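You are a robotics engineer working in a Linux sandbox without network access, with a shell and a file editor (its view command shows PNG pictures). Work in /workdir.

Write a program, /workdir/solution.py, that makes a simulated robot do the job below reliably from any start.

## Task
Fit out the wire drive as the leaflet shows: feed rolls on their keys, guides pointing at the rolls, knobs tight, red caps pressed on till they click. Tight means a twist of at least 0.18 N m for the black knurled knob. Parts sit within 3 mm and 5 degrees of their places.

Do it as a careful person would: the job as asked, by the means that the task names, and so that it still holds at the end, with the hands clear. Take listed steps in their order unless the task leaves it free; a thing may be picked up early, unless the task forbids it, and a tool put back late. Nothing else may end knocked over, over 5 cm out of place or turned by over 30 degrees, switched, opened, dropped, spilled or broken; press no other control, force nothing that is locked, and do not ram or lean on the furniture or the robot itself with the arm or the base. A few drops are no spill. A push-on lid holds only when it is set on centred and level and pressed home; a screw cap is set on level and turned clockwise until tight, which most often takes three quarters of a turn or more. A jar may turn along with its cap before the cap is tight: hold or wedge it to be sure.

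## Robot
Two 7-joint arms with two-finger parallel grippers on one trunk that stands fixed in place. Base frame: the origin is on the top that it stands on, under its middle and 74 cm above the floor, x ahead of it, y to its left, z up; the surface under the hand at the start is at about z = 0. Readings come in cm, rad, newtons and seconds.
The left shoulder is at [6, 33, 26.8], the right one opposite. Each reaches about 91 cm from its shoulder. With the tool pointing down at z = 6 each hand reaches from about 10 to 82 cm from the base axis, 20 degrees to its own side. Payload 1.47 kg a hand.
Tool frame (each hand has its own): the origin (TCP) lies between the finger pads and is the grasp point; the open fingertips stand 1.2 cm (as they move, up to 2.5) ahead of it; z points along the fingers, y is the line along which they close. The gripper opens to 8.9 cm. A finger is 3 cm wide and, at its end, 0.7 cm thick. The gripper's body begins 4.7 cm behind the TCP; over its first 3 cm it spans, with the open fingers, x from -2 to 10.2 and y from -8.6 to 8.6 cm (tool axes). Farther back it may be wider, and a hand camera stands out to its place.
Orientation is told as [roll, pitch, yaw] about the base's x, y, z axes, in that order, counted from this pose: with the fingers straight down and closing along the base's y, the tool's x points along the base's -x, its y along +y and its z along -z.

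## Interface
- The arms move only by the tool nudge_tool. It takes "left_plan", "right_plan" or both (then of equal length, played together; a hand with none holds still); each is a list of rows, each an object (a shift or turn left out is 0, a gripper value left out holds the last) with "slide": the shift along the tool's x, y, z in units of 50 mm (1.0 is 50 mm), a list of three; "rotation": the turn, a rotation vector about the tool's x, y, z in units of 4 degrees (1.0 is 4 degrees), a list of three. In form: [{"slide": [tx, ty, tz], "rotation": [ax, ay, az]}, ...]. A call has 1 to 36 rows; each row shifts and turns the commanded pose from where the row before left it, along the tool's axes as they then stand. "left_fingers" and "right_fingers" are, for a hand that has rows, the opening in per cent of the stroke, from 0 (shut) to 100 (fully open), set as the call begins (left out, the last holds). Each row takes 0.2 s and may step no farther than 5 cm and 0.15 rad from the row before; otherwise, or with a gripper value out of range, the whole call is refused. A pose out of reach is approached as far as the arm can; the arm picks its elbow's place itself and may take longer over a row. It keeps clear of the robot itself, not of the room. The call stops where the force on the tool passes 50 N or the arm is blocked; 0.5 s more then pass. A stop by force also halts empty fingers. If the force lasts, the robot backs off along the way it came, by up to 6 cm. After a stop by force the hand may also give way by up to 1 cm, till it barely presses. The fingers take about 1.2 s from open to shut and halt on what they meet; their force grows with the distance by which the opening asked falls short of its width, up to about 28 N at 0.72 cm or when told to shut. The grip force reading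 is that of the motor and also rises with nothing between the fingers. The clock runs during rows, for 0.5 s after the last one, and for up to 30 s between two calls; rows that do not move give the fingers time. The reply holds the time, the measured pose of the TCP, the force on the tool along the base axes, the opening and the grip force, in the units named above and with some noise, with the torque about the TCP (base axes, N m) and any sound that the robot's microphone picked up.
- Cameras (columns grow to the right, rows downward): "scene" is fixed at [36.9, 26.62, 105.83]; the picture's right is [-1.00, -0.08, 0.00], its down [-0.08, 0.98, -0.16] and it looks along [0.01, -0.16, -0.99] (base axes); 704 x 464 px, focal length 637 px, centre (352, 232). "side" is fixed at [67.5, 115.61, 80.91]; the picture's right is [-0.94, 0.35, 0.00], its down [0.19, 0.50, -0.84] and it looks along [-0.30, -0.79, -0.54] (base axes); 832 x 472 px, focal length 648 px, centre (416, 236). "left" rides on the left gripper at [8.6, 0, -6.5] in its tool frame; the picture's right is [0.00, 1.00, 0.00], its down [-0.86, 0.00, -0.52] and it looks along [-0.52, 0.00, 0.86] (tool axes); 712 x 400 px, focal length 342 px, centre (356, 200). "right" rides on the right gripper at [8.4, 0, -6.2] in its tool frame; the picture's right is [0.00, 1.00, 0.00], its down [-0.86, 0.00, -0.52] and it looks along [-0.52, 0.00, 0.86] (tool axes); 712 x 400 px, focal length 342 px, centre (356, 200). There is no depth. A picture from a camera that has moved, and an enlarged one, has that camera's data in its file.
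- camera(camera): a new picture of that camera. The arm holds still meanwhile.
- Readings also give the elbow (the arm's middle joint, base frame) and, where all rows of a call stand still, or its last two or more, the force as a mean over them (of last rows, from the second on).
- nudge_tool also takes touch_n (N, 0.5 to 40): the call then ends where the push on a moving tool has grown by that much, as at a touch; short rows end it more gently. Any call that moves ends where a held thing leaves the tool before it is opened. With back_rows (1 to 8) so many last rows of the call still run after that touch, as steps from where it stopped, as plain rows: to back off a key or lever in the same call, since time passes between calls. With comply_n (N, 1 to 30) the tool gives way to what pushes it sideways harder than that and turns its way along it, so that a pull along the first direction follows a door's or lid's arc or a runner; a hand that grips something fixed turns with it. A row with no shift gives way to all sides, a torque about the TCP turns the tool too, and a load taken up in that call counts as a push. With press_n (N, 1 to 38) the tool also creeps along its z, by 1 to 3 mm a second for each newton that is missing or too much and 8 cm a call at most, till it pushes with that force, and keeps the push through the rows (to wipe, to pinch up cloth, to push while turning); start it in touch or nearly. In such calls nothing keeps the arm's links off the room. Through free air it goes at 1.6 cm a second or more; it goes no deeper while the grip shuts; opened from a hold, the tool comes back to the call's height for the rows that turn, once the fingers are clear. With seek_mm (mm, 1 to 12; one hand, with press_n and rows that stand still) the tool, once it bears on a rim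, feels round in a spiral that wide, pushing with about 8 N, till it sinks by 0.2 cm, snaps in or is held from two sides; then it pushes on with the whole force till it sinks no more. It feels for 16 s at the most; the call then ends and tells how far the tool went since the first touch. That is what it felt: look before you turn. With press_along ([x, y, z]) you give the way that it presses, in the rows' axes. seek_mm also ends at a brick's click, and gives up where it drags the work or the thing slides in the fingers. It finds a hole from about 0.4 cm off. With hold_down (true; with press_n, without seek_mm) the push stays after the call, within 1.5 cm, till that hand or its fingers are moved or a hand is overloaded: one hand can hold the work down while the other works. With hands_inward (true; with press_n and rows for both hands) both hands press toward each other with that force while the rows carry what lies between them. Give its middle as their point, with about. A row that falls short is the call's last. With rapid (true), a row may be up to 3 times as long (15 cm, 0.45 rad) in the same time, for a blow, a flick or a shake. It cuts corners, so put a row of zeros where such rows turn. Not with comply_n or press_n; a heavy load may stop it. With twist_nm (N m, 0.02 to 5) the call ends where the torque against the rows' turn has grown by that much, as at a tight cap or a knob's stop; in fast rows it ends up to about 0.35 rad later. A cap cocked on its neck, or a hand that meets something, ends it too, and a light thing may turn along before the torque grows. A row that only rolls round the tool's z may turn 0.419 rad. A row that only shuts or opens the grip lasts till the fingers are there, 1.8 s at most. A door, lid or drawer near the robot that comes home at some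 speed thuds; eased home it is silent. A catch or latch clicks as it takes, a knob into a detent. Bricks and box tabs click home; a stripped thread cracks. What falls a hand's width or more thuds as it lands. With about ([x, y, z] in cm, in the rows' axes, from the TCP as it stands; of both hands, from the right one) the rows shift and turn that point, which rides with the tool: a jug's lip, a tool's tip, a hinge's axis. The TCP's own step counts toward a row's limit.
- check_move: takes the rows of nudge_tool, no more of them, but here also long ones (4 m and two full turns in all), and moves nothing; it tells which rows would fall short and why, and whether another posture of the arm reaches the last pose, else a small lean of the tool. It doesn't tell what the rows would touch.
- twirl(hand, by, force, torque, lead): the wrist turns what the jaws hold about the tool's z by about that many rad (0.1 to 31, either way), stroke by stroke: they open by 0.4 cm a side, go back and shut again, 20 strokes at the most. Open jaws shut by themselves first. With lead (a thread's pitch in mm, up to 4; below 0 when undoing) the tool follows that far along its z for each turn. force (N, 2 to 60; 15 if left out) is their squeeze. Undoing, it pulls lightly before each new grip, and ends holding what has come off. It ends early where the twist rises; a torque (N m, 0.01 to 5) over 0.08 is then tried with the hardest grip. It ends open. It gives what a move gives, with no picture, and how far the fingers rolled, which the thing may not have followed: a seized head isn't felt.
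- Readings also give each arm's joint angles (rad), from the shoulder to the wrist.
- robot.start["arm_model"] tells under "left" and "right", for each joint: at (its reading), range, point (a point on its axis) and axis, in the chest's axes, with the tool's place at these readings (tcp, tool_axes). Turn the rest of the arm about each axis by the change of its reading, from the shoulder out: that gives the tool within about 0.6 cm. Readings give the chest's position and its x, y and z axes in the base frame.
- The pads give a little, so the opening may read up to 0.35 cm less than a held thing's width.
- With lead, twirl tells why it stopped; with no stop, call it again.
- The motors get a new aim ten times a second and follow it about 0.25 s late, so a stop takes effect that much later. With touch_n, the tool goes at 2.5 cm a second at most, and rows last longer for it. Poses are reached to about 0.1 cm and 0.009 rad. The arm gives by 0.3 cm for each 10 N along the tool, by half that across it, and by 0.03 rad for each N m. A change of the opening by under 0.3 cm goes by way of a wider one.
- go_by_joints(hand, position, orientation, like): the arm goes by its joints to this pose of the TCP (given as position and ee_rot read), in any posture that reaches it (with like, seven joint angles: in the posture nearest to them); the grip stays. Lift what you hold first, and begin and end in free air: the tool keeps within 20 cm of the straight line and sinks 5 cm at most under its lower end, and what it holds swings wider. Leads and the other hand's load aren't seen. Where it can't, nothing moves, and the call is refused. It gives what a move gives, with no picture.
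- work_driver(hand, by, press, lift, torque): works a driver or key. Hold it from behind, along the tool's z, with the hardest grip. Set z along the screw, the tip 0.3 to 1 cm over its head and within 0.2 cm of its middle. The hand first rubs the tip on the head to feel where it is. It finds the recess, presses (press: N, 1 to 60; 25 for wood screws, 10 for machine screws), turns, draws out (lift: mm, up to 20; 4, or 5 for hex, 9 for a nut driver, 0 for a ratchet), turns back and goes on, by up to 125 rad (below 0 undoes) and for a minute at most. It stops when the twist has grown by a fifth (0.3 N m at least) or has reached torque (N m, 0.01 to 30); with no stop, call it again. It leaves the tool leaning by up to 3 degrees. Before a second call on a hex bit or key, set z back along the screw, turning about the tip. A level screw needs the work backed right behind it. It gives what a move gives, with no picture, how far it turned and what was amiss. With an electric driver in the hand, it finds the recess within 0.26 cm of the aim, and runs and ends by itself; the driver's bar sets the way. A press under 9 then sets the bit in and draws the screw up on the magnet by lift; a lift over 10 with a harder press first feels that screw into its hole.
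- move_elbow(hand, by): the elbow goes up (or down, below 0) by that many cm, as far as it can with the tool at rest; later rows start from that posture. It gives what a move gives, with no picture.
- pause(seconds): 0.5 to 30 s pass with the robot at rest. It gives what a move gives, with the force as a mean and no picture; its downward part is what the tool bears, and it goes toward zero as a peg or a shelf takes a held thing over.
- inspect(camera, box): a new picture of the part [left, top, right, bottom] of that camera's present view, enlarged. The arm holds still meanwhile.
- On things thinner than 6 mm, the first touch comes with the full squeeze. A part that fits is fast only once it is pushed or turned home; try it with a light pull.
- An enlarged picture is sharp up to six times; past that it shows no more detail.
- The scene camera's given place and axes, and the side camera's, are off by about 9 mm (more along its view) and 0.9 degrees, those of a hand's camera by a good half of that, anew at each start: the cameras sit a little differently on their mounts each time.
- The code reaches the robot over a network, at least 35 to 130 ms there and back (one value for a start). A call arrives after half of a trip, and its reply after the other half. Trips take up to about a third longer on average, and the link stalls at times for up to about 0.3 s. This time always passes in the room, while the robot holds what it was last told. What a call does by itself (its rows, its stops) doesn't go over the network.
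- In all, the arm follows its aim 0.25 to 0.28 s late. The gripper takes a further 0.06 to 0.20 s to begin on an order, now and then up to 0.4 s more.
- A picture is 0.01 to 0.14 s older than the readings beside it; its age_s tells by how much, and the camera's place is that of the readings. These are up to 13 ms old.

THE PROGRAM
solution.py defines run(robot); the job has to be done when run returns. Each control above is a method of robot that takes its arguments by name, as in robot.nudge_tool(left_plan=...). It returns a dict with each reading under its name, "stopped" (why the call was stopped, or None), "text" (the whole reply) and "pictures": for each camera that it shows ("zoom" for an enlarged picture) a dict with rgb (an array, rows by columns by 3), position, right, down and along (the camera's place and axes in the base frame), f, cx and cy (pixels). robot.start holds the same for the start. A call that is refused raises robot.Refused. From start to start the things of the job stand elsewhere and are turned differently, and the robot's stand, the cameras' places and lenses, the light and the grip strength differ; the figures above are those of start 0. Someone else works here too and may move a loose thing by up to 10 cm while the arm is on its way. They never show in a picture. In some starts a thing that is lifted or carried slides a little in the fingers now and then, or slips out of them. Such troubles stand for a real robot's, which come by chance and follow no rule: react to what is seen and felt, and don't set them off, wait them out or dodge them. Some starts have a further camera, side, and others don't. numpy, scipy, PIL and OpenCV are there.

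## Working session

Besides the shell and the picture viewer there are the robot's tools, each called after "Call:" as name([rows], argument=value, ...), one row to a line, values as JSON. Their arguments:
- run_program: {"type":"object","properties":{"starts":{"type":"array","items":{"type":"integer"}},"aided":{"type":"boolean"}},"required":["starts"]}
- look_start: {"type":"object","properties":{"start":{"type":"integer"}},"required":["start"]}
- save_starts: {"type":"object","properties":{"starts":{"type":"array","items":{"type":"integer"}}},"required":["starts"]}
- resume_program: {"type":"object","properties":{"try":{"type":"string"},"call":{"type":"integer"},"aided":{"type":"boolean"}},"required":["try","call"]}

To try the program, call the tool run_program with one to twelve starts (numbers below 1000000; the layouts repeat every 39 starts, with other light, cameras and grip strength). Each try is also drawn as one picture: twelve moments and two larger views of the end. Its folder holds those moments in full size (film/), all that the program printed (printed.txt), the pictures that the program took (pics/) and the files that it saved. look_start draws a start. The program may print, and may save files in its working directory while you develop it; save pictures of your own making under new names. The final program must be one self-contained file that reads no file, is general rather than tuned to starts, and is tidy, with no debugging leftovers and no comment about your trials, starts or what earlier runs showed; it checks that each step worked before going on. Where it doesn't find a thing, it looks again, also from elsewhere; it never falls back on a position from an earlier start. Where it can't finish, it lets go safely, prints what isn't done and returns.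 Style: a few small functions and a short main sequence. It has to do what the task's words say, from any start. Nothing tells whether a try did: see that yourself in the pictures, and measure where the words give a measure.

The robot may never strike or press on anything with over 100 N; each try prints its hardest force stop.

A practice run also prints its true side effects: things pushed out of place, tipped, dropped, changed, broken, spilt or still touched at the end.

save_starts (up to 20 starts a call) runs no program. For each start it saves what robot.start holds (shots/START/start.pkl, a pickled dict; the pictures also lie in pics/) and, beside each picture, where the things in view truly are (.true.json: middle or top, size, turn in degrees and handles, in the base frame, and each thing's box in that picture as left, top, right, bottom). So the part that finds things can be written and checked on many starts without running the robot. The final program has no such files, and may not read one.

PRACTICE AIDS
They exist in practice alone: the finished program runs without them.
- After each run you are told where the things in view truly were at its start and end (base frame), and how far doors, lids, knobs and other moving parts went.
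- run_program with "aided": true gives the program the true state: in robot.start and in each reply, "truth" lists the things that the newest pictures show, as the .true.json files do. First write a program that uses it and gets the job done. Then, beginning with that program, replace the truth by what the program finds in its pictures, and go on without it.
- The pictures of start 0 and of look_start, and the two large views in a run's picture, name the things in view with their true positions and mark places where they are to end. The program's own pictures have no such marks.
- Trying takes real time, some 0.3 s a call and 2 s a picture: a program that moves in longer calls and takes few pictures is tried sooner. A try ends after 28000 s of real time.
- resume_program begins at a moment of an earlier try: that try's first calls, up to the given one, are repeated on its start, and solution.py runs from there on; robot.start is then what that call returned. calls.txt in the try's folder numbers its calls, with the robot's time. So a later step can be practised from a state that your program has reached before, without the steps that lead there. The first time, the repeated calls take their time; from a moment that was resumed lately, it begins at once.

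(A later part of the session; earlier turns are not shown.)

```bash
cd /workdir; awk '/===== 6/{f=1} /===== 8/{f=0} f' runs/032_start38/trace.txt | cut -c1-220 | head -120
```

```text
    # ===== 6 brass guide
    # plan right 2.647 [ 39.701 -54.201   5.156 180.      0.    -41.692] [  7.8   0.   -1.    0.    0.  180. ]
233 nudge {'right_fingers': 22.47} 457.9 [31.59, -25.0, 17.97] [0.0, -0.002, -1.571] [0.1, -0.8, 0.3] 1.99  
234 go_by  459.6 [36.47, -33.53, 21.27] [0.1, -0.004, -2.374] [-0.2, 0.1, -0.2] 1.99  dq 0.04 
235 go_by  461.1 [39.92, -42.99, 18.85] [0.103, 0.023, -3.117] [0.1, -0.6, 0.7] 1.99  dq 0.01 
236 go_by  462.6 [39.68, -54.21, 11.18] [-0.005, -0.002, 2.41] [-0.8, -0.6, -0.2] 1.99  dq 0.04 
237 nudge  463.4 [39.68, -54.21, 11.18] [-0.005, 0.0, 2.414] [0.4, 0.4, 0.5] 1.99  
238 camer  pic 72
239 inspe  pic 73
    # measured 0.948 [ 39.739 -54.153   0.      0.      0.    138.628] was [ 39.701 -54.201   0.      0.      0.    138.308] ['true', [39.0, -53.5, 1.8], 139.0, 0]
240 nudge {'touch_n': 5} 466.6 [39.68, -54.14, 6.45] [-0.005, 0.0, 2.414] [0.3, 0.4, 0.7] 1.99  
241 nudge {'touch_n': 4} 468.5 [39.72, -54.18, 5.17] [-0.005, 0.0, 2.414] [-0.1, 0.1, 0.5] 1.99  
242 nudge {'right_fingers': 0.0} 469.7 [39.72, -54.18, 5.16] [-0.005, 0.0, 2.422] [-1.0, 0.5, -0.6] 1.41  
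243 nudge {'touch_n': 12} 471.1 [39.68, -54.23, 6.44] [-0.005, 0.0, 2.422] [0.4, 0.8, 0.3] 1.41  
244 nudge  472.5 [39.68, -54.22, 11.11] [-0.005, 0.0, 2.422] [-0.1, 0.2, -0.7] 1.41  
245 go_by  474.7 [36.42, -42.18, 21.18] [0.002, 0.098, 1.972] [0.2, -0.4, 0.3] 0.02  dq 0.03 {'heard': 'thud'}
246 go_by  475.5 [36.42, -42.19, 21.18] [0.002, 0.096, 1.974] [-0.1, -0.4, -0.5] 0.02 stopped (right hand): the held thing left the tool; the commanded pose is now the measured one dq 1.12 
    # FAILED the right arm did not arrive (stopped (right hand): the held thing left the tool; the commanded pose is now the measured one)
247 go_by  478.4 [30.22, -51.24, 18.85] [-0.002, -0.104, 1.418] [0.1, -0.2, -0.4] 0.02  dq 0.01 
248 nudge  479.2 [30.22, -51.26, 18.85] [0.0, -0.101, 1.421] [0.2, -0.5, -0.2] 0.02  
249 camer  pic 74
250 inspe  pic 75
251 inspe  pic 76
    # found brass guide [ 39.304 -46.317   0.2     0.      0.    -63.11 ] 0.426
252 inspe  pic 77
    # found brass guide [ 39.379 -48.139   0.2     0.      0.     96.05 ] 0.427
253 go_by  494.0 [41.47, -59.41, 18.84] [0.003, -0.103, 2.854] [-0.2, 0.2, 0.1] 0.02  dq 0.11 
254 nudge  494.8 [41.46, -59.38, 18.85] [0.004, -0.101, 2.854] [-0.8, 0.2, -0.1] 0.02  
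255 camer  pic 78
256 inspe  pic 79
257 inspe  pic 80
    # found brass guide [ 38.685 -46.557   0.2     0.      0.    -51.155] 0.432
258 inspe  pic 81
    # found brass guide [ 39.458 -47.669   0.2     0.      0.    125.514] 0.660
    # plan right 2.657 [ 39.458 -47.669   5.356 180.      0.    125.514] [  7.8   0.   -1.    0.    0.  180. ]
259 nudge {'right_fingers': 22.47} 509.4 [41.46, -59.38, 18.85] [0.003, -0.103, 2.854] [0.5, 0.9, -0.4] 1.98  
260 go_by  512.8 [39.43, -47.71, 11.37] [0.0, 0.001, -0.953] [0.4, -0.5, 0.0] 1.98  dq 0.02 
261 nudge  513.6 [39.43, -47.71, 11.37] [0.0, 0.002, -0.955] [0.2, 0.1, -0.5] 1.98  
262 camer  pic 82
263 inspe  pic 83
    # measured 0.800 [ 39.526 -47.583   0.2     0.      0.    120.898] was [ 39.458 -47.669   0.2     0.      0.    125.514] ['true', [39.3, -47.3, 3.2], 52.0, 90]
264 nudge {'touch_n': 5} 516.8 [39.47, -47.58, 6.69] [-0.002, 0.005, -1.028] [-0.3, -0.8, 0.2] 1.98  
265 nudge {'touch_n': 4} 518.6 [39.53, -47.58, 5.31] [-0.002, 0.005, -1.028] [1.6, 1.0, -0.5] 1.98  
266 nudge {'right_fingers': 0.0} 520.0 [39.54, -47.59, 5.32] [-0.002, 0.005, -1.028] [0.7, 0.2, -0.5] 1.37  
267 nudge {'touch_n': 12} 521.5 [39.59, -47.56, 6.57] [-0.002, 0.005, -1.028] [-0.9, -0.4, -0.5] 1.37  
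268 nudge  522.9 [39.57, -47.56, 11.32] [-0.002, 0.005, -1.028] [0.3, 0.8, -0.6] 1.37  
269 go_by  524.8 [35.71, -39.29, 20.53] [0.023, -0.095, -1.321] [0.0, -0.2, -0.6] 1.37  dq 0.01 
270 go_by  526.5 [31.46, -32.82, 17.94] [0.002, -0.005, -1.569] [-0.1, 0.3, 0.6] 1.37  dq 0.05 
271 nudge  527.5 [31.48, -32.84, 16.38] [0.002, -0.005, -1.569] [-0.3, 0.0, -0.4] 1.37  
272 inspe  pic 84
    # held 0.713 0 [ 0.029 -0.001  0.016 -0.162  0.239 -0.278] ['true', [31.5, -32.5, 14.3], 132.0, 90] [ 31.487 -32.843  13.06 ]
    # held 0.682 87 [-0.005 -0.007  0.946 -0.296  0.829  0.329] ['true', [31.5, -32.5, 14.3], 132.0, 90] [ 31.487 -32.843  13.06 ]
    # held 0.667 87 [  0.389  -0.007   1.17   -0.027 -30.932   0.458] ['true', [31.5, -32.5, 14.3], 132.0, 90] [ 31.487 -32.843  13.06 ]
    # slid 0.041
273 nudge {'touch_n': 6} 529.6 [31.47, -32.79, 15.19] [0.002, -0.005, -1.569] [-0.2, -0.1, -1.1] 1.37  
274 nudge {'touch_n': 5} 535.2 [31.49, -32.8, 11.93] [0.002, -0.003, -1.569] [-0.8, -1.1, 0.7] 1.37 stopped in row 25 (right hand): the force on the tool changed by as much as was asked; the commanded pose now lies on th
    # lowered [-0.004  0.001  0.01  -0.115  0.172  0.082]
275 nudge {'right_fingers': 22.47} 536.5 [31.49, -32.8, 11.92] [0.002, -0.003, -1.569] [0.3, 0.0, 0.3] 2.03  
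276 nudge {'touch_n': 12} 539.1 [31.49, -32.79, 16.47] [0.002, -0.003, -1.569] [0.2, -0.2, 0.5] 2.03  
277 nudge  540.1 [31.49, -32.79, 17.96] [0.002, -0.003, -1.569] [-0.2, 0.0, -0.6] 2.03  
278 inspe  pic 85
    # seated 0.732 82 [-0.027  0.026 -0.083  0.     0.    -0.   ] ['true', [31.5, -32.4, 9.8], 92.0, 90] [ 31.501 -32.798   8.6  ]
    # ===== 7 knob
    # plan right 7.478 [ 21.745 -49.553   3.832 180.    -14.324 135.   ] [-28.     -8.     -7.8     0.      0.    -39.707]
279 nudge {'right_fingers': 35.96} 571.5 [31.49, -32.8, 17.94] [0.002, -0.003, -1.569] [-0.1, 0.1, -0.6] 3.22  
280 go_by  574.3 [22.54, -50.41, 9.66] [0.002, 0.25, -0.787] [-0.9, -0.1, 0.3] 3.22  dq 0.02 
281 nudge  575.1 [22.56, -50.39, 9.66] [0.002, 0.25, -0.785] [-0.7, 0.4, 1.0] 3.22  
282 camer  pic 86
283 inspe  pic 87
    # measured 0.720 [ 21.337 -49.196   0.      0.      0.      0.   ] was [ 21.387 -49.195   0.      0.      0.      0.   ] ['true', [21.3, -49.2, 1.3], 173.0, 0]
284 nudge {'touch_n': 5} 579.5 [21.68, -49.58, 5.17] [0.002, 0.25, -0.785] [-0.7, 0.4, -0.8] 3.22  
285 nudge {'touch_n': 4} 581.3 [21.68, -49.61, 3.84] [0.002, 0.25, -0.787] [-0.3, 0.1, -0.6] 3.22  
286 nudge {'right_fingers': 0.0} 582.5 [21.68, -49.6, 3.84] [0.002, 0.25, -0.787] [0.3, 0.7, 0.4] 2.55  
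287 nudge {'touch_n': 12} 583.9 [21.68, -49.6, 5.14] [0.002, 0.25, -0.785] [-0.4, -0.8, 0.3] 2.55  
288 nudge  585.4 [22.59, -50.36, 9.7] [0.002, 0.25, -0.785] [-0.5, 1.0, -1.0] 2.55  
289 go_by  588.5 [39.92, -30.96, 16.69] [0.201, -0.115, -2.035] [0.2, -0.5, -0.5] 2.55  dq 0.04 
290 go_by  591.5 [22.55, 2.94, 9.75] [0.0, 0.251, -3.047] [0.8, -0.8, -0.1] 2.55  dq 0.05 
291 nudge  592.5 [22.99, 2.96, 8.33] [0.0, 0.251, -3.049] [-0.6, 0.5, -0.2] 2.55  
292 inspe  pic 88
    # held 0.927 0 [-0.022 -0.004  0.066  0.007  0.346  0.073] ['true', [23.5, 3.0, 5.8], 44.0, 0] [23.518  3.009  5.791]
    # held 0.915 82 [-0.035 -0.004  0.085 -0.034  0.279  0.033] ['true', [23.5, 3.0, 5.8], 44.0, 0] [23.518  3.009  5.791]
    # slid 0.043
293 nudge {'touch_n': 6} 594.2 [22.98, 2.9, 7.13] [0.0, 0.251, -3.049] [0.3, 0.4, 0.5] 2.55  
294 nudge {'touch_n': 2} 599.8 [22.9, 3.01, 3.83] [0.0, 0.251, -3.047] [0.4, 0.3, 0.2] 2.55 stopped in row 25 (right hand): the force on the tool changed by as much as was asked; the commanded pose now lies on the row's 
    # lowered [-0.01  -0.084 -0.009  0.041  0.041  0.106]
295 nudge {'right_fingers': 35.96} 601.4 [22.91, 2.93, 3.84] [0.0, 0.251, -3.049] [0.7, 0.7, -0.4] 3.17  
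296 nudge {'touch_n': 12} 604.2 [22.87, 2.83, 8.35] [0.0, 0.251, -3.049] [0.0, 0.4, 1.0] 3.17  
297 nudge  605.2 [22.51, 2.83, 9.81] [-0.002, 0.251, -3.047] [0.6, -0.3, 0.7] 3.17  
    # plan right 1.253 [ 23.488   2.999   3.895 180.      0.    -24.686] [ -3.4   -1.9    1.48   0.     0.   -45.  ]
298 nudge {'right_fingers': 35.96} 608.1 [22.53, 2.82, 9.79] [0.0, 0.251, -3.049] [-0.2, 0.8, 0.4] 3.17  
299 go_by  609.5 [23.47, 2.99, 9.94] [0.004, 0.003, 2.709] [-0.2, -0.9, 0.1] 3.17  dq 0.09 
300 nudge  610.4 [23.45, 2.98, 9.93] [0.002, 0.005, 2.712] [-0.3, 0.7, 0.0] 3.17  
301 camer  pic 89
302 inspe  pic 90
    # measured 0.831 [  23.463    3.      -0.       0.       0.    -129.686] was [  23.488    2.999   -0.       0.       0.    -129.686] ['true', [23.4, 3.0, 1.3], 43.0, 0]
303 nudge {'touch_n': 5} 613.7 [23.47, 2.93, 5.21] [-0.002, 0.0, 2.712] [0.2, 0.1, 0.1] 3.17  
304 nudge {'touch_n': 4} 615.5 [23.49, 2.99, 3.93] [-0.002, 0.0, 2.712] [-0.7, 0.0, 0.8] 3.17  
305 nudge {'right_fingers': 0.0} 616.7 [23.49, 2.99, 3.94] [-0.002, 0.0, 2.712] [0.2, 0.3, 0.2] 2.61  
306 nudge {'touch_n': 12} 618.1 [23.46, 2.94, 5.21] [-0.003, 0.0, 2.712] [-0.1, 0.1, -0.6] 2.61  
307 nudge  619.5 [23.47, 3.0, 10.02] [-0.003, 0.0, 2.712] [0.0, -0.5, -0.5] 2.61  
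308 go_by  622.0 [29.67, -21.53, 19.13] [0.002, -0.002, 2.616] [-0.1, 0.0, -0.2] 2.61  dq 0.01 
309 nudge  623.0 [29.69, -21.49, 17.76] [0.002, 0.0, 2.616] [-0.8, -0.9, 0.8] 2.61  
310 inspe  pic 91
    # held 0.937 0 [-0.059 -0.009  0.054 -0.118  0.212  0.104] ['true', [29.6, -21.5, 15.1], 38.0, 0] [ 29.662 -21.48   15.12 ]
    # slid 0.021
311 nudge {'touch_n': 6} 624.5 [29.65, -21.58, 16.59] [0.002, -0.002, 2.616] [0.8, 0.3, 0.2] 2.61  
312 nudge {'touch_n': 5} 628.7 [29.69, -21.52, 14.14] [0.002, 0.0, 2.616] [-0.4, -0.6, -0.5] 2.61 stopped in row 18 (right hand): the force on the tool changed by as much as was asked; the commanded pose now lies on the 
    # lowered [-0.107 -0.016  0.92   0.03  -0.111 -0.136]
313 nudge {'press_n': 10, 'seek_mm': 3, 'press_along': [0.0, -0.0, 1.0]} 633.9 [29.64, -21.64, 13.81] [-0.011, -0.002, 2.616] [-0.5, -0.3, 0.4] 2.61 stopped in row 2 (right hand): it sank and bears again, or is held from
    # sought [-0.034  0.012  0.59  -0.274  0.579 -0.138]
314 twirl {'by': 6, 'force': 25, 'torque': 0.26, 'lead': 1.0} 663.5 [29.57, -21.6, 13.71] [-0.01, -0.003, 2.894] [-0.3, 0.3, 0.3] 3.89  {'fingers rolled': '6.004', 'strokes': '4'}
315 nudge {'right_fingers': 35.96} 664.5 [29.57, -21.6, 13.71] [-0.01, -0.003, 2.894] [-1.0, -0.2, -0.1] 3.15  
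316 nudge {'touch_n': 12} 667.1 [29.57, -21.61, 18.15] [-0.01, -0.003, 2.894] [0.5, -0.1, 0.3] 3.15  
317 nudge  668.1 [29.54, -21.63, 19.71] [-0.01, -0.003, 2.894] [1.2, -0.2, -1.1] 3.15  
318 nudge {'right_fingers': 35.96} 669.1 [29.53, -21.62, 19.69] [-0.01, -0.003, 2.894] [0.9, 0.7, 0.2] 3.15  
319 go_by  670.3 [29.63, -21.54, 16.19] [0.003, -0.003, -3.142] [0.6, 0.0, -0.2] 3.15  dq 0.02 
320 nudge  671.1 [29.62, -21.55, 16.21] [0.002, -0.002, 3.14] [-1.1, 0.0, 0.0] 3.15  
321 nudge {'touch_n': 6} 673.8 [29.63, -21.57, 13.65] [0.004, -0.002, 3.14] [-1.3, -0.3, -0.1] 3.15  
322 twirl {'by': 31, 'lead': 1.0, 'force': 25, 'torque': 0.26} 739.1 [29.57, -21.62, 13.39] [0.009, -0.009, -0.007] [0.1, -0.1, -0.1] 3.83  {'fingers rolled': '18.85', 'strokes': '7'}
323 twirl {'by': 31, 'lead': 1.0, 'force': 25, 'torque': 0.26} 808.0 [29.6, -21.63, 13.09] [-0.01, 0.002, -2.756] [-0.3, 0.3, 0.2] 3.83 the twist at the wrist rose to the torque asked for {'fingers rolled': '13.038', 'st
```

```bash
cd /workdir; ls; wc -l src/*; cat build.sh final.sh; ls runs | tail -20; free -m
```

```text
__pycache__
build.sh
final.sh
pics
runs
shots
solution.py
src
start0
tmp
  127 src/a_geometry.py
  221 src/b_arm.py
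   67 src/c_plan.py
   65 src/d_shapes.py
  159 src/e_vision.py
  111 src/f_things.py
  252 src/g_bench.py
  189 src/h_find.py
  178 src/i_grasp.py
  362 src/j_work.py
 1731 total
#!/bin/bash
# usage: build.sh [extra files]  -> solution.py
cd /workdir; cat src/[a-y]_*.py "$@" > solution.py; python3 -m py_compile solution.py && wc -l solution.py
#!/bin/bash
cd /workdir; cat src/[a-y]_*.py | grep -v '^ *note(' > solution.py; python3 -m py_compile solution.py && wc -l solution.py; grep -n "note(\|true_near" solution.py; python3 -m pyflakes solution.py 2>/dev/null; awk 'length>120{print FILENAME": "FNR": "length}' solution.py
027_start39
027_start4
027_start64
027_start7
028_start64
029_start64
030_start64
031_start64
032_start108
032_start109
032_start111
032_start29
032_start36
032_start37
032_start38
032_start64
032_start80
032_start87
032_start91
032_start96
               total        used        free      shared  buff/cache   available
Mem:            3984         273        3543          13         390        3711
Swap:              0           0           0
```

```bash
cd /workdir; cat src/a_* src/b_* src/c_*
```

```text
"""Fit out the wire drive: feed rolls, pressure rolls, guides, knobs, bridge, caps.

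Lengths are in cm, angles in rad, and poses are 4 x 4 matrices in the robot's base frame.
"""
from collections import Counter
from copy import copy
from dataclasses import dataclass
from functools import cached_property
from itertools import product, zip_longest

import cv2
import numpy as np
from numpy import pi
from numpy.linalg import inv, norm
from scipy import ndimage
from scipy.spatial.transform import Rotation


class Failed(Exception):
    """A step did not work."""


# ---------------------------------------------------------------- geometry

def pose(x=0.0, y=0.0, z=0.0, rx=0.0, ry=0.0, rz=0.0):
    """A shift, and a turn about the fixed x, y and z axes in that order."""
    T = np.eye(4)
    T[:3, :3] = Rotation.from_euler("xyz", [rx, ry, rz]).as_matrix()
    T[:3, 3] = x, y, z
    return T


def apply(T, points):
    return np.asarray(points, float) @ T[:3, :3].T + T[:3, 3]


def turn_of(T):
    return Rotation.from_matrix(T[..., :3, :3]).as_rotvec()


def yaw_of(T):
    return np.arctan2(T[1, 0], T[0, 0])


def apart(A, B):
    return norm(A[:3, 3] - B[:3, 3])


def unit(vectors):
    return vectors / (norm(vectors, axis=-1, keepdims=True) + 1e-12)


def grid(*ranges):
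    return np.array(list(product(*ranges)), float)


def span(half, step):
    return np.arange(-round(half / step), round(half / step) + 1) * step


def wrap(angle):
    return (angle + pi) % (2 * pi) - pi


def circle(count):
    return np.arange(count) * 2 * pi / count


def box(T, x, y, z, rounding=0.0):
    """A solid that spans the given ranges in frame T, with its upright edges rounded."""
    low, high = np.array([x, y, z], float).T
    return inv(T @ pose(*(low + high) / 2)), (high - low) / 2, rounding


def post(T, radius, z):
    return box(T, (-radius, radius), (-radius, radius), z, radius)


def placed(solids, T):
    return [(own @ inv(T), half, rounding) for own, half, rounding in solids]


def grown(solids, by):
    return [(own, half + by, rounding + by) for own, half, rounding in solids]


def distance(solids, points, far=9.0):
    """Distance of each point from the nearest solid: below 0 inside it, and far at the most."""
    flat = np.ascontiguousarray(points.reshape(-1, 3).T, np.float32)
    nearest, low, high = np.full(flat.shape[1], far, np.float32), flat.min(1), flat.max(1)
    for T, half, rounding in solids:
        if (np.abs(apply(T, (low + high) / 2)) - np.abs(T[:3, :3]) @ (high - low) / 2 < half + far).all():
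            x, y, z = (np.abs(np.float32(T[:3, :3]) @ flat + np.float32(T[:3, 3:]))
                       - np.float32(half - [rounding, rounding, 0])[:, None])
            r = np.sqrt(x.clip(0) ** 2 + y.clip(0) ** 2) + np.minimum(np.maximum(x, y), 0) - np.float32(rounding)
            outside = np.sqrt(r.clip(0) ** 2 + z.clip(0) ** 2)
            nearest = np.minimum(nearest, outside + np.minimum(np.maximum(r, z), 0))
    return nearest.reshape(points.shape[:-1])


def riding(poses, balls):
    """The middles of the balls (x, y, z, radius) when they ride on each of the poses."""
    return balls[:, :3] @ poses[..., :3, :3].swapaxes(-1, -2) + poses[..., None, :3, 3]


def gap(solids, poses, balls):
    """For each pose, the clearance of the balls that ride on it."""
    return (distance(solids, riding(poses, balls), balls[:, 3].max() + 3) - balls[:, 3]).min(-1)


def hidden(solids, eye, points):
    """Which of the points lie in or behind a solid, seen from the eye."""
    behind = np.zeros(points.shape[:-1], bool)
    for T, half, rounding in solids:
        start, half = apply(T, eye), half - [0.15 * rounding, 0.15 * rounding, 0]
        way = apply(T, points) - start + 1e-9
        a, b = (-half - start) / way, (half - start) / way
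        behind |= np.maximum(np.minimum(a, b).max(-1), 0) < np.minimum(np.maximum(a, b).min(-1), 1)
    return behind


def beads(a, b, radius, spacing):
    """Balls in a row from a to b."""
    count = 1 + int(np.ceil(norm(np.subtract(a, b)) / spacing))
    return np.c_[np.linspace(a, b, count), np.full(count, radius)]


# ---------------------------------------------------------------- the robot

ORIGIN = np.eye(4)
DOWN = pose(ry=pi)
STROKE = 8.9
GUARD = 1.8  # the distance that the robot keeps from itself
# The right arm stretched upward, from its foot: link, two ends and radius. The left is its mirror image.
LINKS = [(2, (0, 7.5, 26.8), (0, 7.5, 39), 4.8), (2, (0, 0, 40), (0, 0, 47), 5),
         (3, (0, 0, 47), (5.3, 0, 56), 5), (4, (5.3, -9, 56), (-2.5, -9, 67), 4.5),
         (5, (-2.5, 0, 68), (-2.5, 0, 77), 4.5), (5, (-2.5, -6.5, 84), (-2.5, -5.5, 90.4), 3.8),
         (6, (-2.5, 0, 90.4), (-10.1, 0, 90.4), 4.2), (6, (-10.1, 0, 87), (-10.1, 0, 99), 4.2)]
TRUNK = [post(ORIGIN, 5.05, (0, 5)), post(pose(-1), 4.9, (5, 11)),
         box(ORIGIN, (-12, 6), (-3.2, 3.2), (9, 11.5), 1), post(pose(-1, 0, 11, ry=-0.233), 2.2, (0, 120))]
# Starting values for joints 3, 5 and 6: the plain posture, then those that reach near the arm's own foot.
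POSTURES = [(0, 0, 1.1)] + [(s * a, s * b, c) for s in (1, -1) for a, b, c in
                            ((0.8, 0.3, 1.1), (1.3, 1.2, 1.2), (0, 1.6, 0.3), (0.3, 2.6, -0.9), (-0.5, 2.4, -0.9))]
FOLDED = -0.6, 0, 1.3, 0, 2.5  # joints 2 to 6 with the hand drawn in above the arm's foot


def fingertip(opening):
    """How far the fingertips stand ahead of the TCP."""
    return np.sqrt(5.5 ** 2 - (opening / 2 - 0.9) ** 2) - 2.99


def finger_balls(opening):
    """Points on the outside of both fingers, and balls along their levers."""
    rows = [beads((-half, opening / 2 + out, fingertip(opening) - back),
                  (half, opening / 2 + out, fingertip(opening) - back), 0.4 * (out > 1.5), 0.5 if back == 0 else 1)
            for back, out, half in ((0, 0, 1.5), (0, 0.7, 1.5), (1, 0.7, 1.5), (1, 1.2, 0.9), (2, 0, 1.5),
                                    (2, 0.7, 1.5), (2.4, 1.2, 0.9), (3.8, 0, 1.5), (3.8, 0.7, 1.5),
                                    (3.8, 2.0, 1.1), (5, 3.3, 1.1), (6.1, 4.1, 1.1))]
    side = np.vstack(rows)
    return np.vstack([side, side * [1, -1, 1, 1]])


def finger_solids(opening):
    """The fingers as they stand in a hand camera's view."""
    return [box(pose(0, 0, fingertip(opening), rz=turn) @ pose(y=opening / 2), x, y, z) for turn in (0, pi)
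            for x, y, z in (((-1.6, 1.6), (0.06, 0.8), (-4, 0.1)), ((-1, 1), (0.7, 1.4), (-4, -1.1)),
                            ((-1.6, 1.6), (0.1, 2.4), (-8, -3.2)), ((-1.6, 1.6), (2, 4.5), (-8, -4.4)))]


def body_balls():
    """The gripper's body with its knuckles, motor box and camera."""
    return np.vstack([beads((0, -4, -6.7), (0, 4, -6.7), 2.1, 1.4), beads((0, -6, -7), (0, 6, -7), 1.5, 12),
                      beads((0, -3, -9.5), (0, 3, -9.5), 3, 2), beads((0, -2, -13), (0, 2, -13), 3.9, 2),
                      beads((-4, -1.5, -9.5), (-4, 1.5, -9.5), 1.8, 1.5), beads((3, 0, -12), (9, 0, -8), 1, 1.5),
                      beads((9.2, 0, -7.3), (9.2, 0, -7.3), 2.5, 1)])


BODY = body_balls()


class Arm:
    """One arm: its kinematics and shape, and the calls that move it."""

    def __init__(self, robot, name):
        self.robot, self.name, self.reply = robot, name, robot.start
        model, chest = robot.start["arm_model"][name], np.array(robot.start["chest position"])
        self.limits = np.array(model["range"]).T + [[0.07], [-0.07]]
        self.limits[:, 3], self.limits[1, 5] = (0.4, 2.92), 2.6  # the elbow and the wrist keep off their far ends
        self.axes, self.points = np.array(model["axis"]), model["point"] + chest
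        self.at, self.tcp = np.array(model["at"]), np.eye(4)
        self.tcp[:3, :3], self.tcp[:3, 3] = np.transpose(model["tool_axes"]), model["tcp"] + chest
        self.foot, self.side = pose(*self.points[0, :2]), np.sign(self.axes[0, 2])
        self.aim, self.heard, self.parked, self.shunned = self.tool, "", None, []
        upright = self.frames(np.zeros(7))
        self.links = [(7, np.c_[apply(self.tcp, BODY[:, :3]), BODY[:, 3]])]
        for link, a, b, radius in LINKS:
            ends = apply(inv(upright[link]) @ self.foot, np.array([a, b]) * [1, self.side, 1])
            self.links.append((link, beads(*ends, radius, 4)))
        self.column = [post(self.foot, 6.4, (0, 1.2)), post(self.foot, 5.2, (0, 32)),
                       box(self.foot, (-9.5, 0), (-2.5, 2.5), (0, 5))]
        self.guard = self.column + [post(self.foot, 7.6, (0, 4)), post(self.foot, 8.2, (4, 32))]  # no hand gets in here

    def frames(self, q):
        """How each link has moved from the model's posture, for joint angles q (..., 7)."""
        T = np.broadcast_to(ORIGIN, q.shape[:-1] + (4, 4))
        frames = [T]
        for i, (axis, point) in enumerate(zip(self.axes, self.points)):
            K = np.zeros((4, 4))
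            K[:3, :3] = np.cross(np.eye(3), axis / norm(axis))
            K[:3, 3] = -K[:3, :3] @ point
            angle = (q[..., i] - self.at[i])[..., None, None]
            T = T @ (ORIGIN + np.sin(angle) * K + (1 - np.cos(angle)) * K @ K)
            frames.append(T)
        return frames

    def forward(self, q):
        return self.frames(q)[7] @ self.tcp

    def inverse(self, goals, q, steps=14):
        """Joint angles near q for each of the goals, and whether they reach it."""
        q = np.array(np.broadcast_to(q, (len(goals), 7)), float)
        for _ in range(steps):
            frames = np.stack(self.frames(q), 1)
            T = frames[:, 7] @ self.tcp
            error = np.c_[goals[:, :3, 3] - T[:, :3, 3], 20 * turn_of(goals @ inv(T))]
            axes = np.einsum("nkij,kj->nki", frames[:, :7, :3, :3], self.axes)
            points = np.einsum("nkij,kj->nki", frames[:, :7, :3, :3], self.points) + frames[:, :7, :3, 3]
            J = np.concatenate([np.cross(axes, T[:, None, :3, 3] - points), 20 * axes], 2)
            J[:, :6] *= np.where((q <= self.limits[0]) | (q >= self.limits[1]), 0.1, 1)[:, :6, None]
            step = (J @ np.linalg.solve(J.swapaxes(1, 2) @ J + 0.1 * np.eye(6), error[..., None]))[..., 0]
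            q += step / np.maximum(1, np.abs(step).max(1, keepdims=True) / 0.5)
            q[:, :6] = np.clip(q[:, :6], *self.limits[:, :6])
        return q, norm(error, axis=1) < 0.05

    def solve(self, goals, postures):
        """Joint angles for each of the goals in its kind of posture, and whether they reach it."""
        wrist = (goals @ [0, 0, -24.7, 1])[:, :3] - self.foot[:3, 3]
        reach = np.clip((norm(wrist[:, :2], axis=1) - 30) / 40, 0, 1)
        q = np.tile([0, -0.5, 0, 2.7, 0, 0, 0], (len(goals), 1))
        q[:, [2, 4, 5]] = postures
        q += np.outer(reach, [0, 1.2, 0, -1.6, 0, 0.3, 0])
        offset = self.forward(q)[:, :2, 3] - self.foot[:2, 3]
        q[:, 0] = self.side * wrap(np.arctan2(wrist[:, 1], wrist[:, 0]) - np.arctan2(offset[:, 1], offset[:, 0]))
        twist = inv(self.forward(q)) @ goals
        q[:, 6] = self.side * np.arctan2(twist[:, 1, 0] - twist[:, 0, 1], twist[:, 0, 0] + twist[:, 1, 1])
        q, reached = self.inverse(goals, q, 18)
        q[:, 6] = wrap(q[:, 6])
        return q, reached & (np.abs(q[:, 6]) < self.limits[1, 6] - 0.15)

    def link_gap(self, solids, q):
        """Clearance of the links from the solids, and of the wrist and hand from the arm's own first links."""
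        frames = self.frames(q)
        points = np.concatenate([riding(frames[link], balls) for link, balls in self.links], -2)
        link, radius = np.array([(link, ball[3]) for link, balls in self.links for ball in balls]).T
        spans = norm(points[..., link < 3, None, :] - points[..., None, link > 5, :], axis=-1)
        return np.min([(distance(solids, points[..., link < 7, :]) - radius[link < 7]).min(-1),
                       (distance(self.column, points[..., link > 4, :]) - radius[link > 4] - GUARD).min(-1),
                       (spans - radius[link < 3, None] - radius[link > 5]).min((-1, -2))], 0)

    def solids(self):
        """The arm where it waits, as an obstacle for the other one."""
        q = self.q if self.parked is None else self.parked
        frames = self.frames(q)
        groups = [(frames[link], balls) for link, balls in self.links[1:]]
        groups.append((self.forward(q), np.array([[0, 0, -1, 5], [0, 0, -8, 7], [9, 0, -7, 3.0]])))
        return self.guard + grown([post(pose(*apply(T, ball[:3])), ball[3], (-ball[3], ball[3]))
                                   for T, balls in groups for ball in balls[::max(1, len(balls) // 2)]], GUARD)

    def read(self, what):
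        return np.array(self.reply[f"{self.name}_{what}"])

    @property
    def q(self):
        return self.read("joint angles")

    @property
    def tool(self):
        return pose(*self.read("position"), *self.read("ee_rot")) @ DOWN

    @property
    def opening(self):
        return float(self.read("width"))

    def call(self, control, aim=None, **arguments):
        """Run a control, and keep track of the commanded pose; returns why it stopped early, if it did."""
        try:
            self.reply = getattr(self.robot, control)(**arguments)
        except self.robot.Refused as refusal:
            raise Failed(f"{control} was refused: {refusal}")
        self.heard += str(self.reply.get("heard") or "")
        arrived = aim is not None and not self.reply["stopped"] and apart(aim, self.tool) < 0.25
        self.aim = aim if arrived else self.tool
        return self.reply["stopped"]

    def nudge(self, rows, aim=None, **options):
        return self.call("nudge_tool", aim, **{f"{self.name}_plan": rows}, **options)

    def glide(self, goal, step=2.0, **options):
        """Go straight to the goal, by so much in each row, and come to rest."""
        change = inv(self.aim) @ goal
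        shift, turn = change[:3, 3], turn_of(change)
        count = int(np.clip(np.ceil(max(norm(shift), 16 * norm(turn)) / step), 1, 34))
        rows = [{"slide": Rotation.from_rotvec(-turn * i / count).apply(shift / count / 5).tolist(),
                 "rotation": (np.degrees(turn / count) / 4).tolist()} for i in range(count)]
        return self.nudge(rows + [{}], goal, **options)

    def move(self, goal, step=2.0, **options):
        """Glide through free air; a second glide makes up for the arm's give where it comes from pressing."""
        for _ in range(2):
            stopped = self.glide(goal, step, **options)
            if stopped:
                break
            if apart(self.tool, goal) < 0.5:
                return
        raise Failed(f"the {self.name} hand did not arrive ({stopped or 'out of reach'})")

    @property
    def down(self):
        """Straight down, in the tool's axes."""
        return (-self.tool[2, :3]).tolist()

    def rest(self):
        self.nudge([{}], self.aim)

    def grip(self, opening):
        self.nudge([{}], self.aim, **{f"{self.name}_fingers": min(100.0, 100 * opening / STROKE)})

    def swing(self, goal):
        """Go to the joint angles, in short pieces that keep to the checked way; False if the posture strays."""
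        stops = np.linspace(self.q, goal, 2 + int(np.abs(goal - self.q)[:6].max() / 0.9))
        return all(self.hop(start, end) for start, end in zip(stops, stops[1:]))

    def hop(self, start, end):
        """One piece of a swing; where it is refused it is halved, and a short one is glided."""
        T = self.forward(end)
        try:
            self.call("go_by_joints", T, hand=self.name, position=T[:3, 3].tolist(), like=end.tolist(),
                      orientation=Rotation.from_matrix((T @ DOWN)[:3, :3]).as_euler("xyz").tolist())
        except Failed:
            note("halving", start, end, T)
            if np.abs(end - start).max() > 0.15:
                return self.hop(start, (start + end) / 2) and self.hop((start + end) / 2, end)
            self.glide(T, touch_n=15)
        if self.reply["stopped"]:
            raise Failed(f"the {self.name} arm did not arrive ({self.reply['stopped']})")
        return np.abs(self.q - end).max() < 0.6 and apart(self.tool, T) < 0.6


# ---------------------------------------------------------------- ways through the room

def hand_balls(opening, load=None):
    """The whole hand in the tool's frame, with what it carries."""
    return np.vstack([finger_balls(opening), BODY] + ([] if load is None else [load]))


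def postures_for(arm, solids, goals, hovers):
    """For each goal, the cost and the angles of the best posture at its hover pose that also reaches the goal."""
    count, kinds = len(goals), len(POSTURES)
    q, reached = arm.solve(np.repeat(goals, kinds, 0), np.tile(POSTURES, (count, 1)))
    above, reached_above = arm.inverse(np.repeat(hovers, kinds, 0), q, 8)
    both = np.stack([q, above], 1)
    slack = np.minimum(both - arm.limits[0], arm.limits[1] - both).min((1, 2))
    good = reached & reached_above & (slack > 0.03) & (np.abs(q - above).max(1) < 0.9)
    cost = np.full(len(q), np.inf)
    if good.any():
        room = arm.link_gap(solids, both[good]).min(1)
        cost[good] = (np.where(room < 0.3, np.inf, 0.3 * np.maximum(0, 3 - room))
                      + 3 * np.maximum(0, 0.3 - slack[good]) + 0.2 * np.abs(q[good, 2]) + 1.5 * (q[good, 5] < 0)
                      + np.abs(above[good] - arm.q) @ [0.05, 0.05, 0.1, 0.05, 0.15, 0.05, 0.04]
                      + sum(4 * (np.abs(above[good] - failed).max(1) < 0.5) for failed in arm.shunned))
    best = cost.reshape(count, kinds).argmin(1) + kinds * np.arange(count)
    return cost[best], above[best]


def route(arm, start, goal, solids, hand, chance):
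    """Joint angles to pass on a way to the goal that is clear for the arm and the hand's balls; grown from both ends."""
    ends = np.array([start, goal])

    def room(q):
        return np.minimum(arm.link_gap(solids, q) + 1, gap(solids + arm.guard, arm.forward(q), hand))

    def clear(a, b):
        q = np.linspace(a, b, 3 + int(np.abs(b - a) @ [14, 14, 10, 10, 6, 6, 3]))
        needed = np.minimum(2.5, at_ends - 0.15 + 3 * norm(q[:, None] - ends, axis=2)).min(1)
        return all((room(q[i::3]) >= needed[i::3]).all() for i in (1, 0, 2))

    def step(q, attempt):
        T = arm.forward(q)
        if attempt < 6:
            return arm.inverse((pose(z=max(3, 19 + attempt // 2 * 7 - T[2, 3])) @ T)[None], q)[0][0]
        if attempt < 8:
            return np.array([q[0], *FOLDED, q[6]])
        if attempt % 4 < 2:
            return arm.inverse((pose(*chance.normal((0, 0, 6), 9)) @ T)[None], q)[0][0]
        return q + chance.normal(0, [0.6, 0.3, 0.4, 0.3, 0.4, 0.4, 0.8])

    def shortened(way):
        far = next(i for i in range(len(way) - 1, 0, -1) if i == 1 or clear(way[0], way[i]))
        return [way[far]] + (shortened(way[far:]) if far < len(way) - 1 else [])

    at_ends, trees = room(ends), [[[q]] for q in ends]
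    if clear(*ends):
        return [goal]
    for attempt in range(500):
        tree, other = trees[attempt % 2], trees[1 - attempt % 2]
        branch = tree[-1 if attempt < 8 else chance.integers(len(tree))]
        q = step(branch[-1], attempt).clip(*arm.limits)
        if (arm.forward(q)[2, 2:] < (0.2, 65)).all() and clear(branch[-1], q):
            tree.append(branch + [q])
            meeting = min(other, key=lambda way: norm(way[-1] - q) + chance.random() * (attempt > 7) - 0.3 * len(way))
            if clear(q, meeting[-1]):
                return shortened((tree[-1] + meeting[::-1])[::1 - 2 * (attempt % 2)])
    raise Failed(f"there is no clear way for the {arm.name} arm")
```

```bash
cd /workdir; cat src/d_* src/e_* 
```

```text
# ---------------------------------------------------------------- shapes

RED, GREEN, YELLOW, DARK, GREY, TABLE = range(6)


def lathe(profile, T=ORIGIN, count=24):
    """Rings about the z axis, one for each (radius, height) of the profile."""
    radius, z = np.array(profile, float).T[:, :, None]
    radius, angle = radius / np.cos(pi / count), circle(count) + pi / count
    return apply(T, np.stack([radius * np.cos(angle), radius * np.sin(angle), z + 0 * angle], -1))


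def brick(x, y, z, T=ORIGIN):
    return apply(T, lathe([(0, z[0]), (1, z[0]), (1, z[1]), (0, z[1])], count=4) * [x, y, 1])


def hole(x, y, T, count=24):
    """The rim of a hole that goes down from T, with these half widths."""
    return apply(T, lathe([(1.01, 0.002), (1, 0.002), (1, -0.1)], count=count) * [x, y, 1])


class Shape:
    """Surfaces given as rings and their tones, with points along their edges and on their faces."""

    def __init__(self, *surfaces, spacing=0.25):
        quads, tones, edges = [], [], []
        for rings, tone in surfaces:
            after = np.roll(rings, -1, 1)
            face = len(quads) + np.arange(rings[1:, :, 0].size).reshape(len(rings) - 1, -1)
            quads += list(np.stack([rings[:-1], after[:-1], after[1:], rings[1:]], 2).reshape(-1, 4, 3))
            tones += list(np.repeat(np.broadcast_to(tone, len(face)), face.shape[1]))
            for a, b, one, other in ((rings[1:-1], after[1:-1], face[:-1], face[1:]),
                                     (rings[:-1], rings[1:], np.roll(face, 1, 1), face)):
                edges += zip(a.reshape(-1, 3), b.reshape(-1, 3), one.ravel(), other.ravel())
        self.quads, tones = np.array(quads), np.array(tones)
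        areas = np.cross(self.quads[:, 2] - self.quads[:, 0], self.quads[:, 3] - self.quads[:, 1])
        self.normals, areas = unit(areas), norm(areas, axis=1)
        self.inward = np.cross(self.normals[:, None], np.roll(self.quads, -1, 1) - self.quads)
        rows = [(a + (b - a) * (i + 0.5) / count, unit(b - a), (one, other)) for a, b, one, other in edges
                for count in [int(norm(b - a) / spacing + 0.8)] for i in range(count)]
        self.points, self.tangents, self.sides = (np.array(column) for column in zip(*rows))
        one, other = self.sides.T
        self.sharp = ((self.normals[one] * self.normals[other]).sum(1) < 0.75) | (tones[one] != tones[other])
        chance = np.random.default_rng(0)
        self.faces = chance.choice(len(areas), 200, p=areas / areas.sum())
        self.spots = np.einsum("nk,nki->ni", chance.dirichlet([2] * 4, 200), self.quads[self.faces])
        self.tones = tones[self.faces]

    def seen(self, T, eye, blockers=()):
        """Which edge points and which face points the eye sees when the shape stands at T."""
        own_eye = apply(inv(T), eye)
        height = ((own_eye - self.quads[:, 0]) * self.normals).sum(1)
        front = height > 0
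        one, other = front[self.sides].T
        seen = np.r_[(one != other) | (one & self.sharp), front[self.faces]]
        points = np.vstack([self.points, self.spots])[seen]
        rays = own_eye - points
        share = 1 - height[front] / (rays @ self.normals[front].T + 1e-12)
        i, k = np.nonzero((share * norm(rays, axis=1)[:, None] > 0.03) & (share < 1))
        hits, k = points[i] + share[i, k, None] * rays[i], np.flatnonzero(front)[k]
        inside = (np.einsum("nki,nki->nk", hits[:, None] - self.quads[k], self.inward[k]) >= -1e-9).all(1)
        seen[seen] = ~(np.isin(np.arange(len(points)), i[inside]) | hidden(blockers, eye, apply(T, points)))
        return seen[:len(self.points)], seen[len(self.points):]


# ---------------------------------------------------------------- pictures

class View:
    """A picture in logarithmic colours, with its camera's pose and lens, the table's colour and what is in the way."""

    def __init__(self, shade, T, f, centre, table=None, blockers=()):
        self.shade, self.T, self.f, self.centre, self.table, self.blockers = shade, T, f, centre, table, list(blockers)
        self.eye, self.size = T[:3, 3], np.array(shade.shape[1::-1])

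    @staticmethod
    def of(picture, T=None, blockers=()):
        if T is None:
            T = pose(*picture["position"])
            T[:3, :3] = Rotation.from_matrix(np.transpose([picture[k] for k in ("right", "down", "along")])).as_matrix()
        centre = np.array([picture["cx"], picture["cy"]]) - 0.5
        return View(np.log(np.float32(picture["rgb"]) + 8), T, picture["f"], centre, None, blockers)

    def project(self, points):
        q = (points - self.eye) @ self.T[:3, :3]
        return q[..., :2] / np.maximum(q[..., 2:], 0.1) * self.f + self.centre

    def onto(self, pixels, z):
        """Where the rays through the pixels meet the level z."""
        rays = (pixels - self.centre) / self.f @ self.T[:3, :2].T + self.T[:3, 2]
        return self.eye + rays * (z - self.eye[2]) / np.minimum(rays[..., 2:], -1e-3)

    def scale(self, point):
        """Pixels for each cm at the point."""
        return self.f / max((point - self.eye) @ self.T[:3, 2], 1)

    def shows(self, points):
        pixels = self.project(points)
        return ((pixels > 3) & (pixels < self.size - 4)).all(-1)

    def pixels(self):
        return np.stack(np.meshgrid(*map(np.arange, self.size)), -1)

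    def blocked(self, solids, z):
        """For each pixel, whether a solid hides the level z."""
        coarse = hidden(solids + self.blockers, self.eye, self.onto(self.pixels()[1::4, 1::4], z))
        return cv2.resize(np.float32(coarse), self.size.tolist()) > 0.1

    def at(self, pixels):
        return cv2.remap(self.shade, np.float32(pixels), None, cv2.INTER_LINEAR, borderMode=cv2.BORDER_REPLICATE)

    def patch(self, point, half, scale):
        """The part of the picture round the point, at so many pixels for each cm."""
        zoom, size = scale / self.scale(point), int(2 * half * scale)
        shift = size / 2 - zoom * self.project(point)
        shade = cv2.GaussianBlur(self.shade, (0, 0), 0.4 / zoom) if zoom < 0.8 else self.shade
        shade = cv2.warpAffine(shade, np.c_[zoom * np.eye(2), shift], (size, size), borderMode=cv2.BORDER_REPLICATE)
        return View(shade, self.T, self.f * zoom, self.centre * zoom + shift, self.table, self.blockers)

    @cached_property
    def tones(self):
        """How far each pixel is red, green, yellow, dark, grey or like the table."""
        r, g, b = np.moveaxis(cv2.GaussianBlur(self.shade, (0, 0), 1) - np.float32(self.table), -1, 0)
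        red, green, yellow, dark, blue = np.clip([(r - g - 0.3 - 0.4 * np.maximum(g - b, 0)) / 0.2, (g - r - 0.28) / 0.2,
                                                  (g - b - 0.15) / 0.2, (-np.maximum(r, g) - 0.5) / 0.3,
                                                  (b - r - 0.04) / 0.07], 0, 1)
        plain = 1 - np.maximum.reduce([red, green, yellow])
        return np.array([red, green, yellow * np.clip((r - g + 0.1) / 0.1, 0, 1) * (1 - red), dark * plain,
                         blue * plain * (1 - dark), (1 - blue) * plain * (1 - dark)])

    @cached_property
    def edges(self):
        """How near each pixel is to an edge, for eight directions."""
        smooth = cv2.GaussianBlur(self.shade, (0, 0), 0.7)
        du, dv = cv2.Sobel(smooth, -1, 1, 0) / 8, cv2.Sobel(smooth, -1, 0, 1) / 8
        total, layers = norm(np.hypot(du, dv), axis=-1) + 1e-6, []
        for angle in circle(8) / 2:
            across = norm(du * np.float32(np.cos(angle)) + dv * np.float32(np.sin(angle)), axis=-1)
            layers.append(cv2.GaussianBlur(across / (across + 0.04) * (across / total) ** 4, (0, 0), 0.8))
        return np.array(layers)


def outline(view, shape, T, edges):
    """The chosen edge points of the shape at T, and the directions across these edges in the picture."""
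    points = apply(T, shape.points[edges])
    along = unit(view.project(points + 0.01 * shape.tangents[edges] @ T[:3, :3].T) - view.project(points))
    return points, along[:, ::-1] * [1, -1]


def match(view, shape, poses, shifts, blockers=(), tone_weight=0.0):
    """Try each pose at each shift; the best one and its score."""
    def score(layers, which, points):
        u, v = np.moveaxis(np.clip(view.project(points + shifts[:, None]) + 0.5, 0, view.size - 1).astype(int), -1, 0)
        return layers[which, v, u].sum(1) / (len(points) + 2)

    best = poses[0], 0.0
    for T in poses:
        edges, faces = shape.seen(T, view.eye, [*blockers, *view.blockers])
        points, across = outline(view, shape, T, edges)
        directions = np.round(np.arctan2(across[:, 1], across[:, 0]) * 8 / pi).astype(int) % 8
        scores = (1 - tone_weight) * score(view.edges, directions, points)
        if tone_weight:
            scores += tone_weight * score(view.tones, shape.tones[faces], apply(T, shape.spots[faces]))
        if scores.max() > best[1]:
            best = pose(*shifts[scores.argmax()]) @ T, scores.max()
    return best


def settle(errors, spread, tolerance, rounds=4):
    """The values, each within about its spread of zero, that bring most of the errors within the tolerance."""
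    x = np.zeros(len(spread))
    for _ in range(rounds):
        e = errors(x * spread)
        J = np.transpose([errors((x + 1e-4 * step) * spread) - e for step in np.eye(len(x))]) / 1e-4
        weighted = J.T * 40 / len(e) / (tolerance ** 2 + e ** 2)
        x -= np.linalg.solve(weighted @ J + np.eye(len(x)), weighted @ e + x)
    return x * spread


@dataclass
class Fit:
    """A shape's pose, the share of its edges that the picture bears out, and where it shows them."""
    pose: np.ndarray
    support: float = 0.0
    count: int = 0
    points: np.ndarray = None
    pixels: np.ndarray = None
    across: np.ndarray = None

    def errors(self, view, T):
        """How far the edges of the shape at T lie from those in the picture, in cm."""
        return ((view.project(apply(T, self.points)) - self.pixels) * self.across).sum(1) / view.scale(self.pose[:3, 3])


def refine(view, shape, start, spread, blockers=(), axes=ORIGIN, reaches=(0.25, 0.15, 0.08, 0.06)):
    """Draw the shape's edges onto the picture's, moving it by about spread (x, y, z, rx, ry, rz in the axes)."""
    frame = axes.copy()
    frame[:3, 3] = apply(start, shape.spots.mean(0))
    scale, fit = view.scale(frame[:3, 3]), Fit(start)

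    def moved(x):
        return frame @ pose(*x) @ inv(frame) @ start

    for reach in reaches:
        edges = shape.seen(fit.pose, view.eye, [*blockers, *view.blockers])[0] & view.shows(apply(fit.pose, shape.points))
        if edges.sum() < 12:
            return Fit(start)
        points, across = outline(view, shape, fit.pose, edges)
        steps = span(max(reach * scale, 1.5) + 2, 0.5)
        lines = view.project(points)[:, None] + steps[:, None] * across[:, None]
        slope = 2 * norm(ndimage.gaussian_filter1d(view.at(lines), max(1.6, scale / 30), axis=1, order=1), axis=2)
        left, middle, right = slope[:, 2:-4], slope[:, 3:-3], slope[:, 4:-2]
        peaks = (middle > left) & (middle >= right) & (middle > 0.025 / max(1, scale / 40))
        k = (peaks * np.sqrt(middle) * np.exp(-(steps[3:-3] / steps[-3]) ** 2)).argmax(1)
        i = np.flatnonzero(peaks[np.arange(len(k)), k])
        if len(i) < 10:
            return Fit(start)
        a, b, c = left[i, k[i]], middle[i, k[i]], right[i, k[i]]
        pixels = lines[i, k[i] + 3] + (0.25 * (a - c) / (a - 2 * b + c))[:, None] * across[i]
        fit = Fit(fit.pose, 0, edges.sum(), shape.points[edges][i], pixels, across[i])
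        fit.pose = moved(settle(lambda x: fit.errors(view, moved(x)), np.array(spread), reach / 3))
        fit.support = (np.abs(fit.errors(view, fit.pose)) < 0.04 + 0.5 / scale).sum() / edges.sum()
    return fit
```

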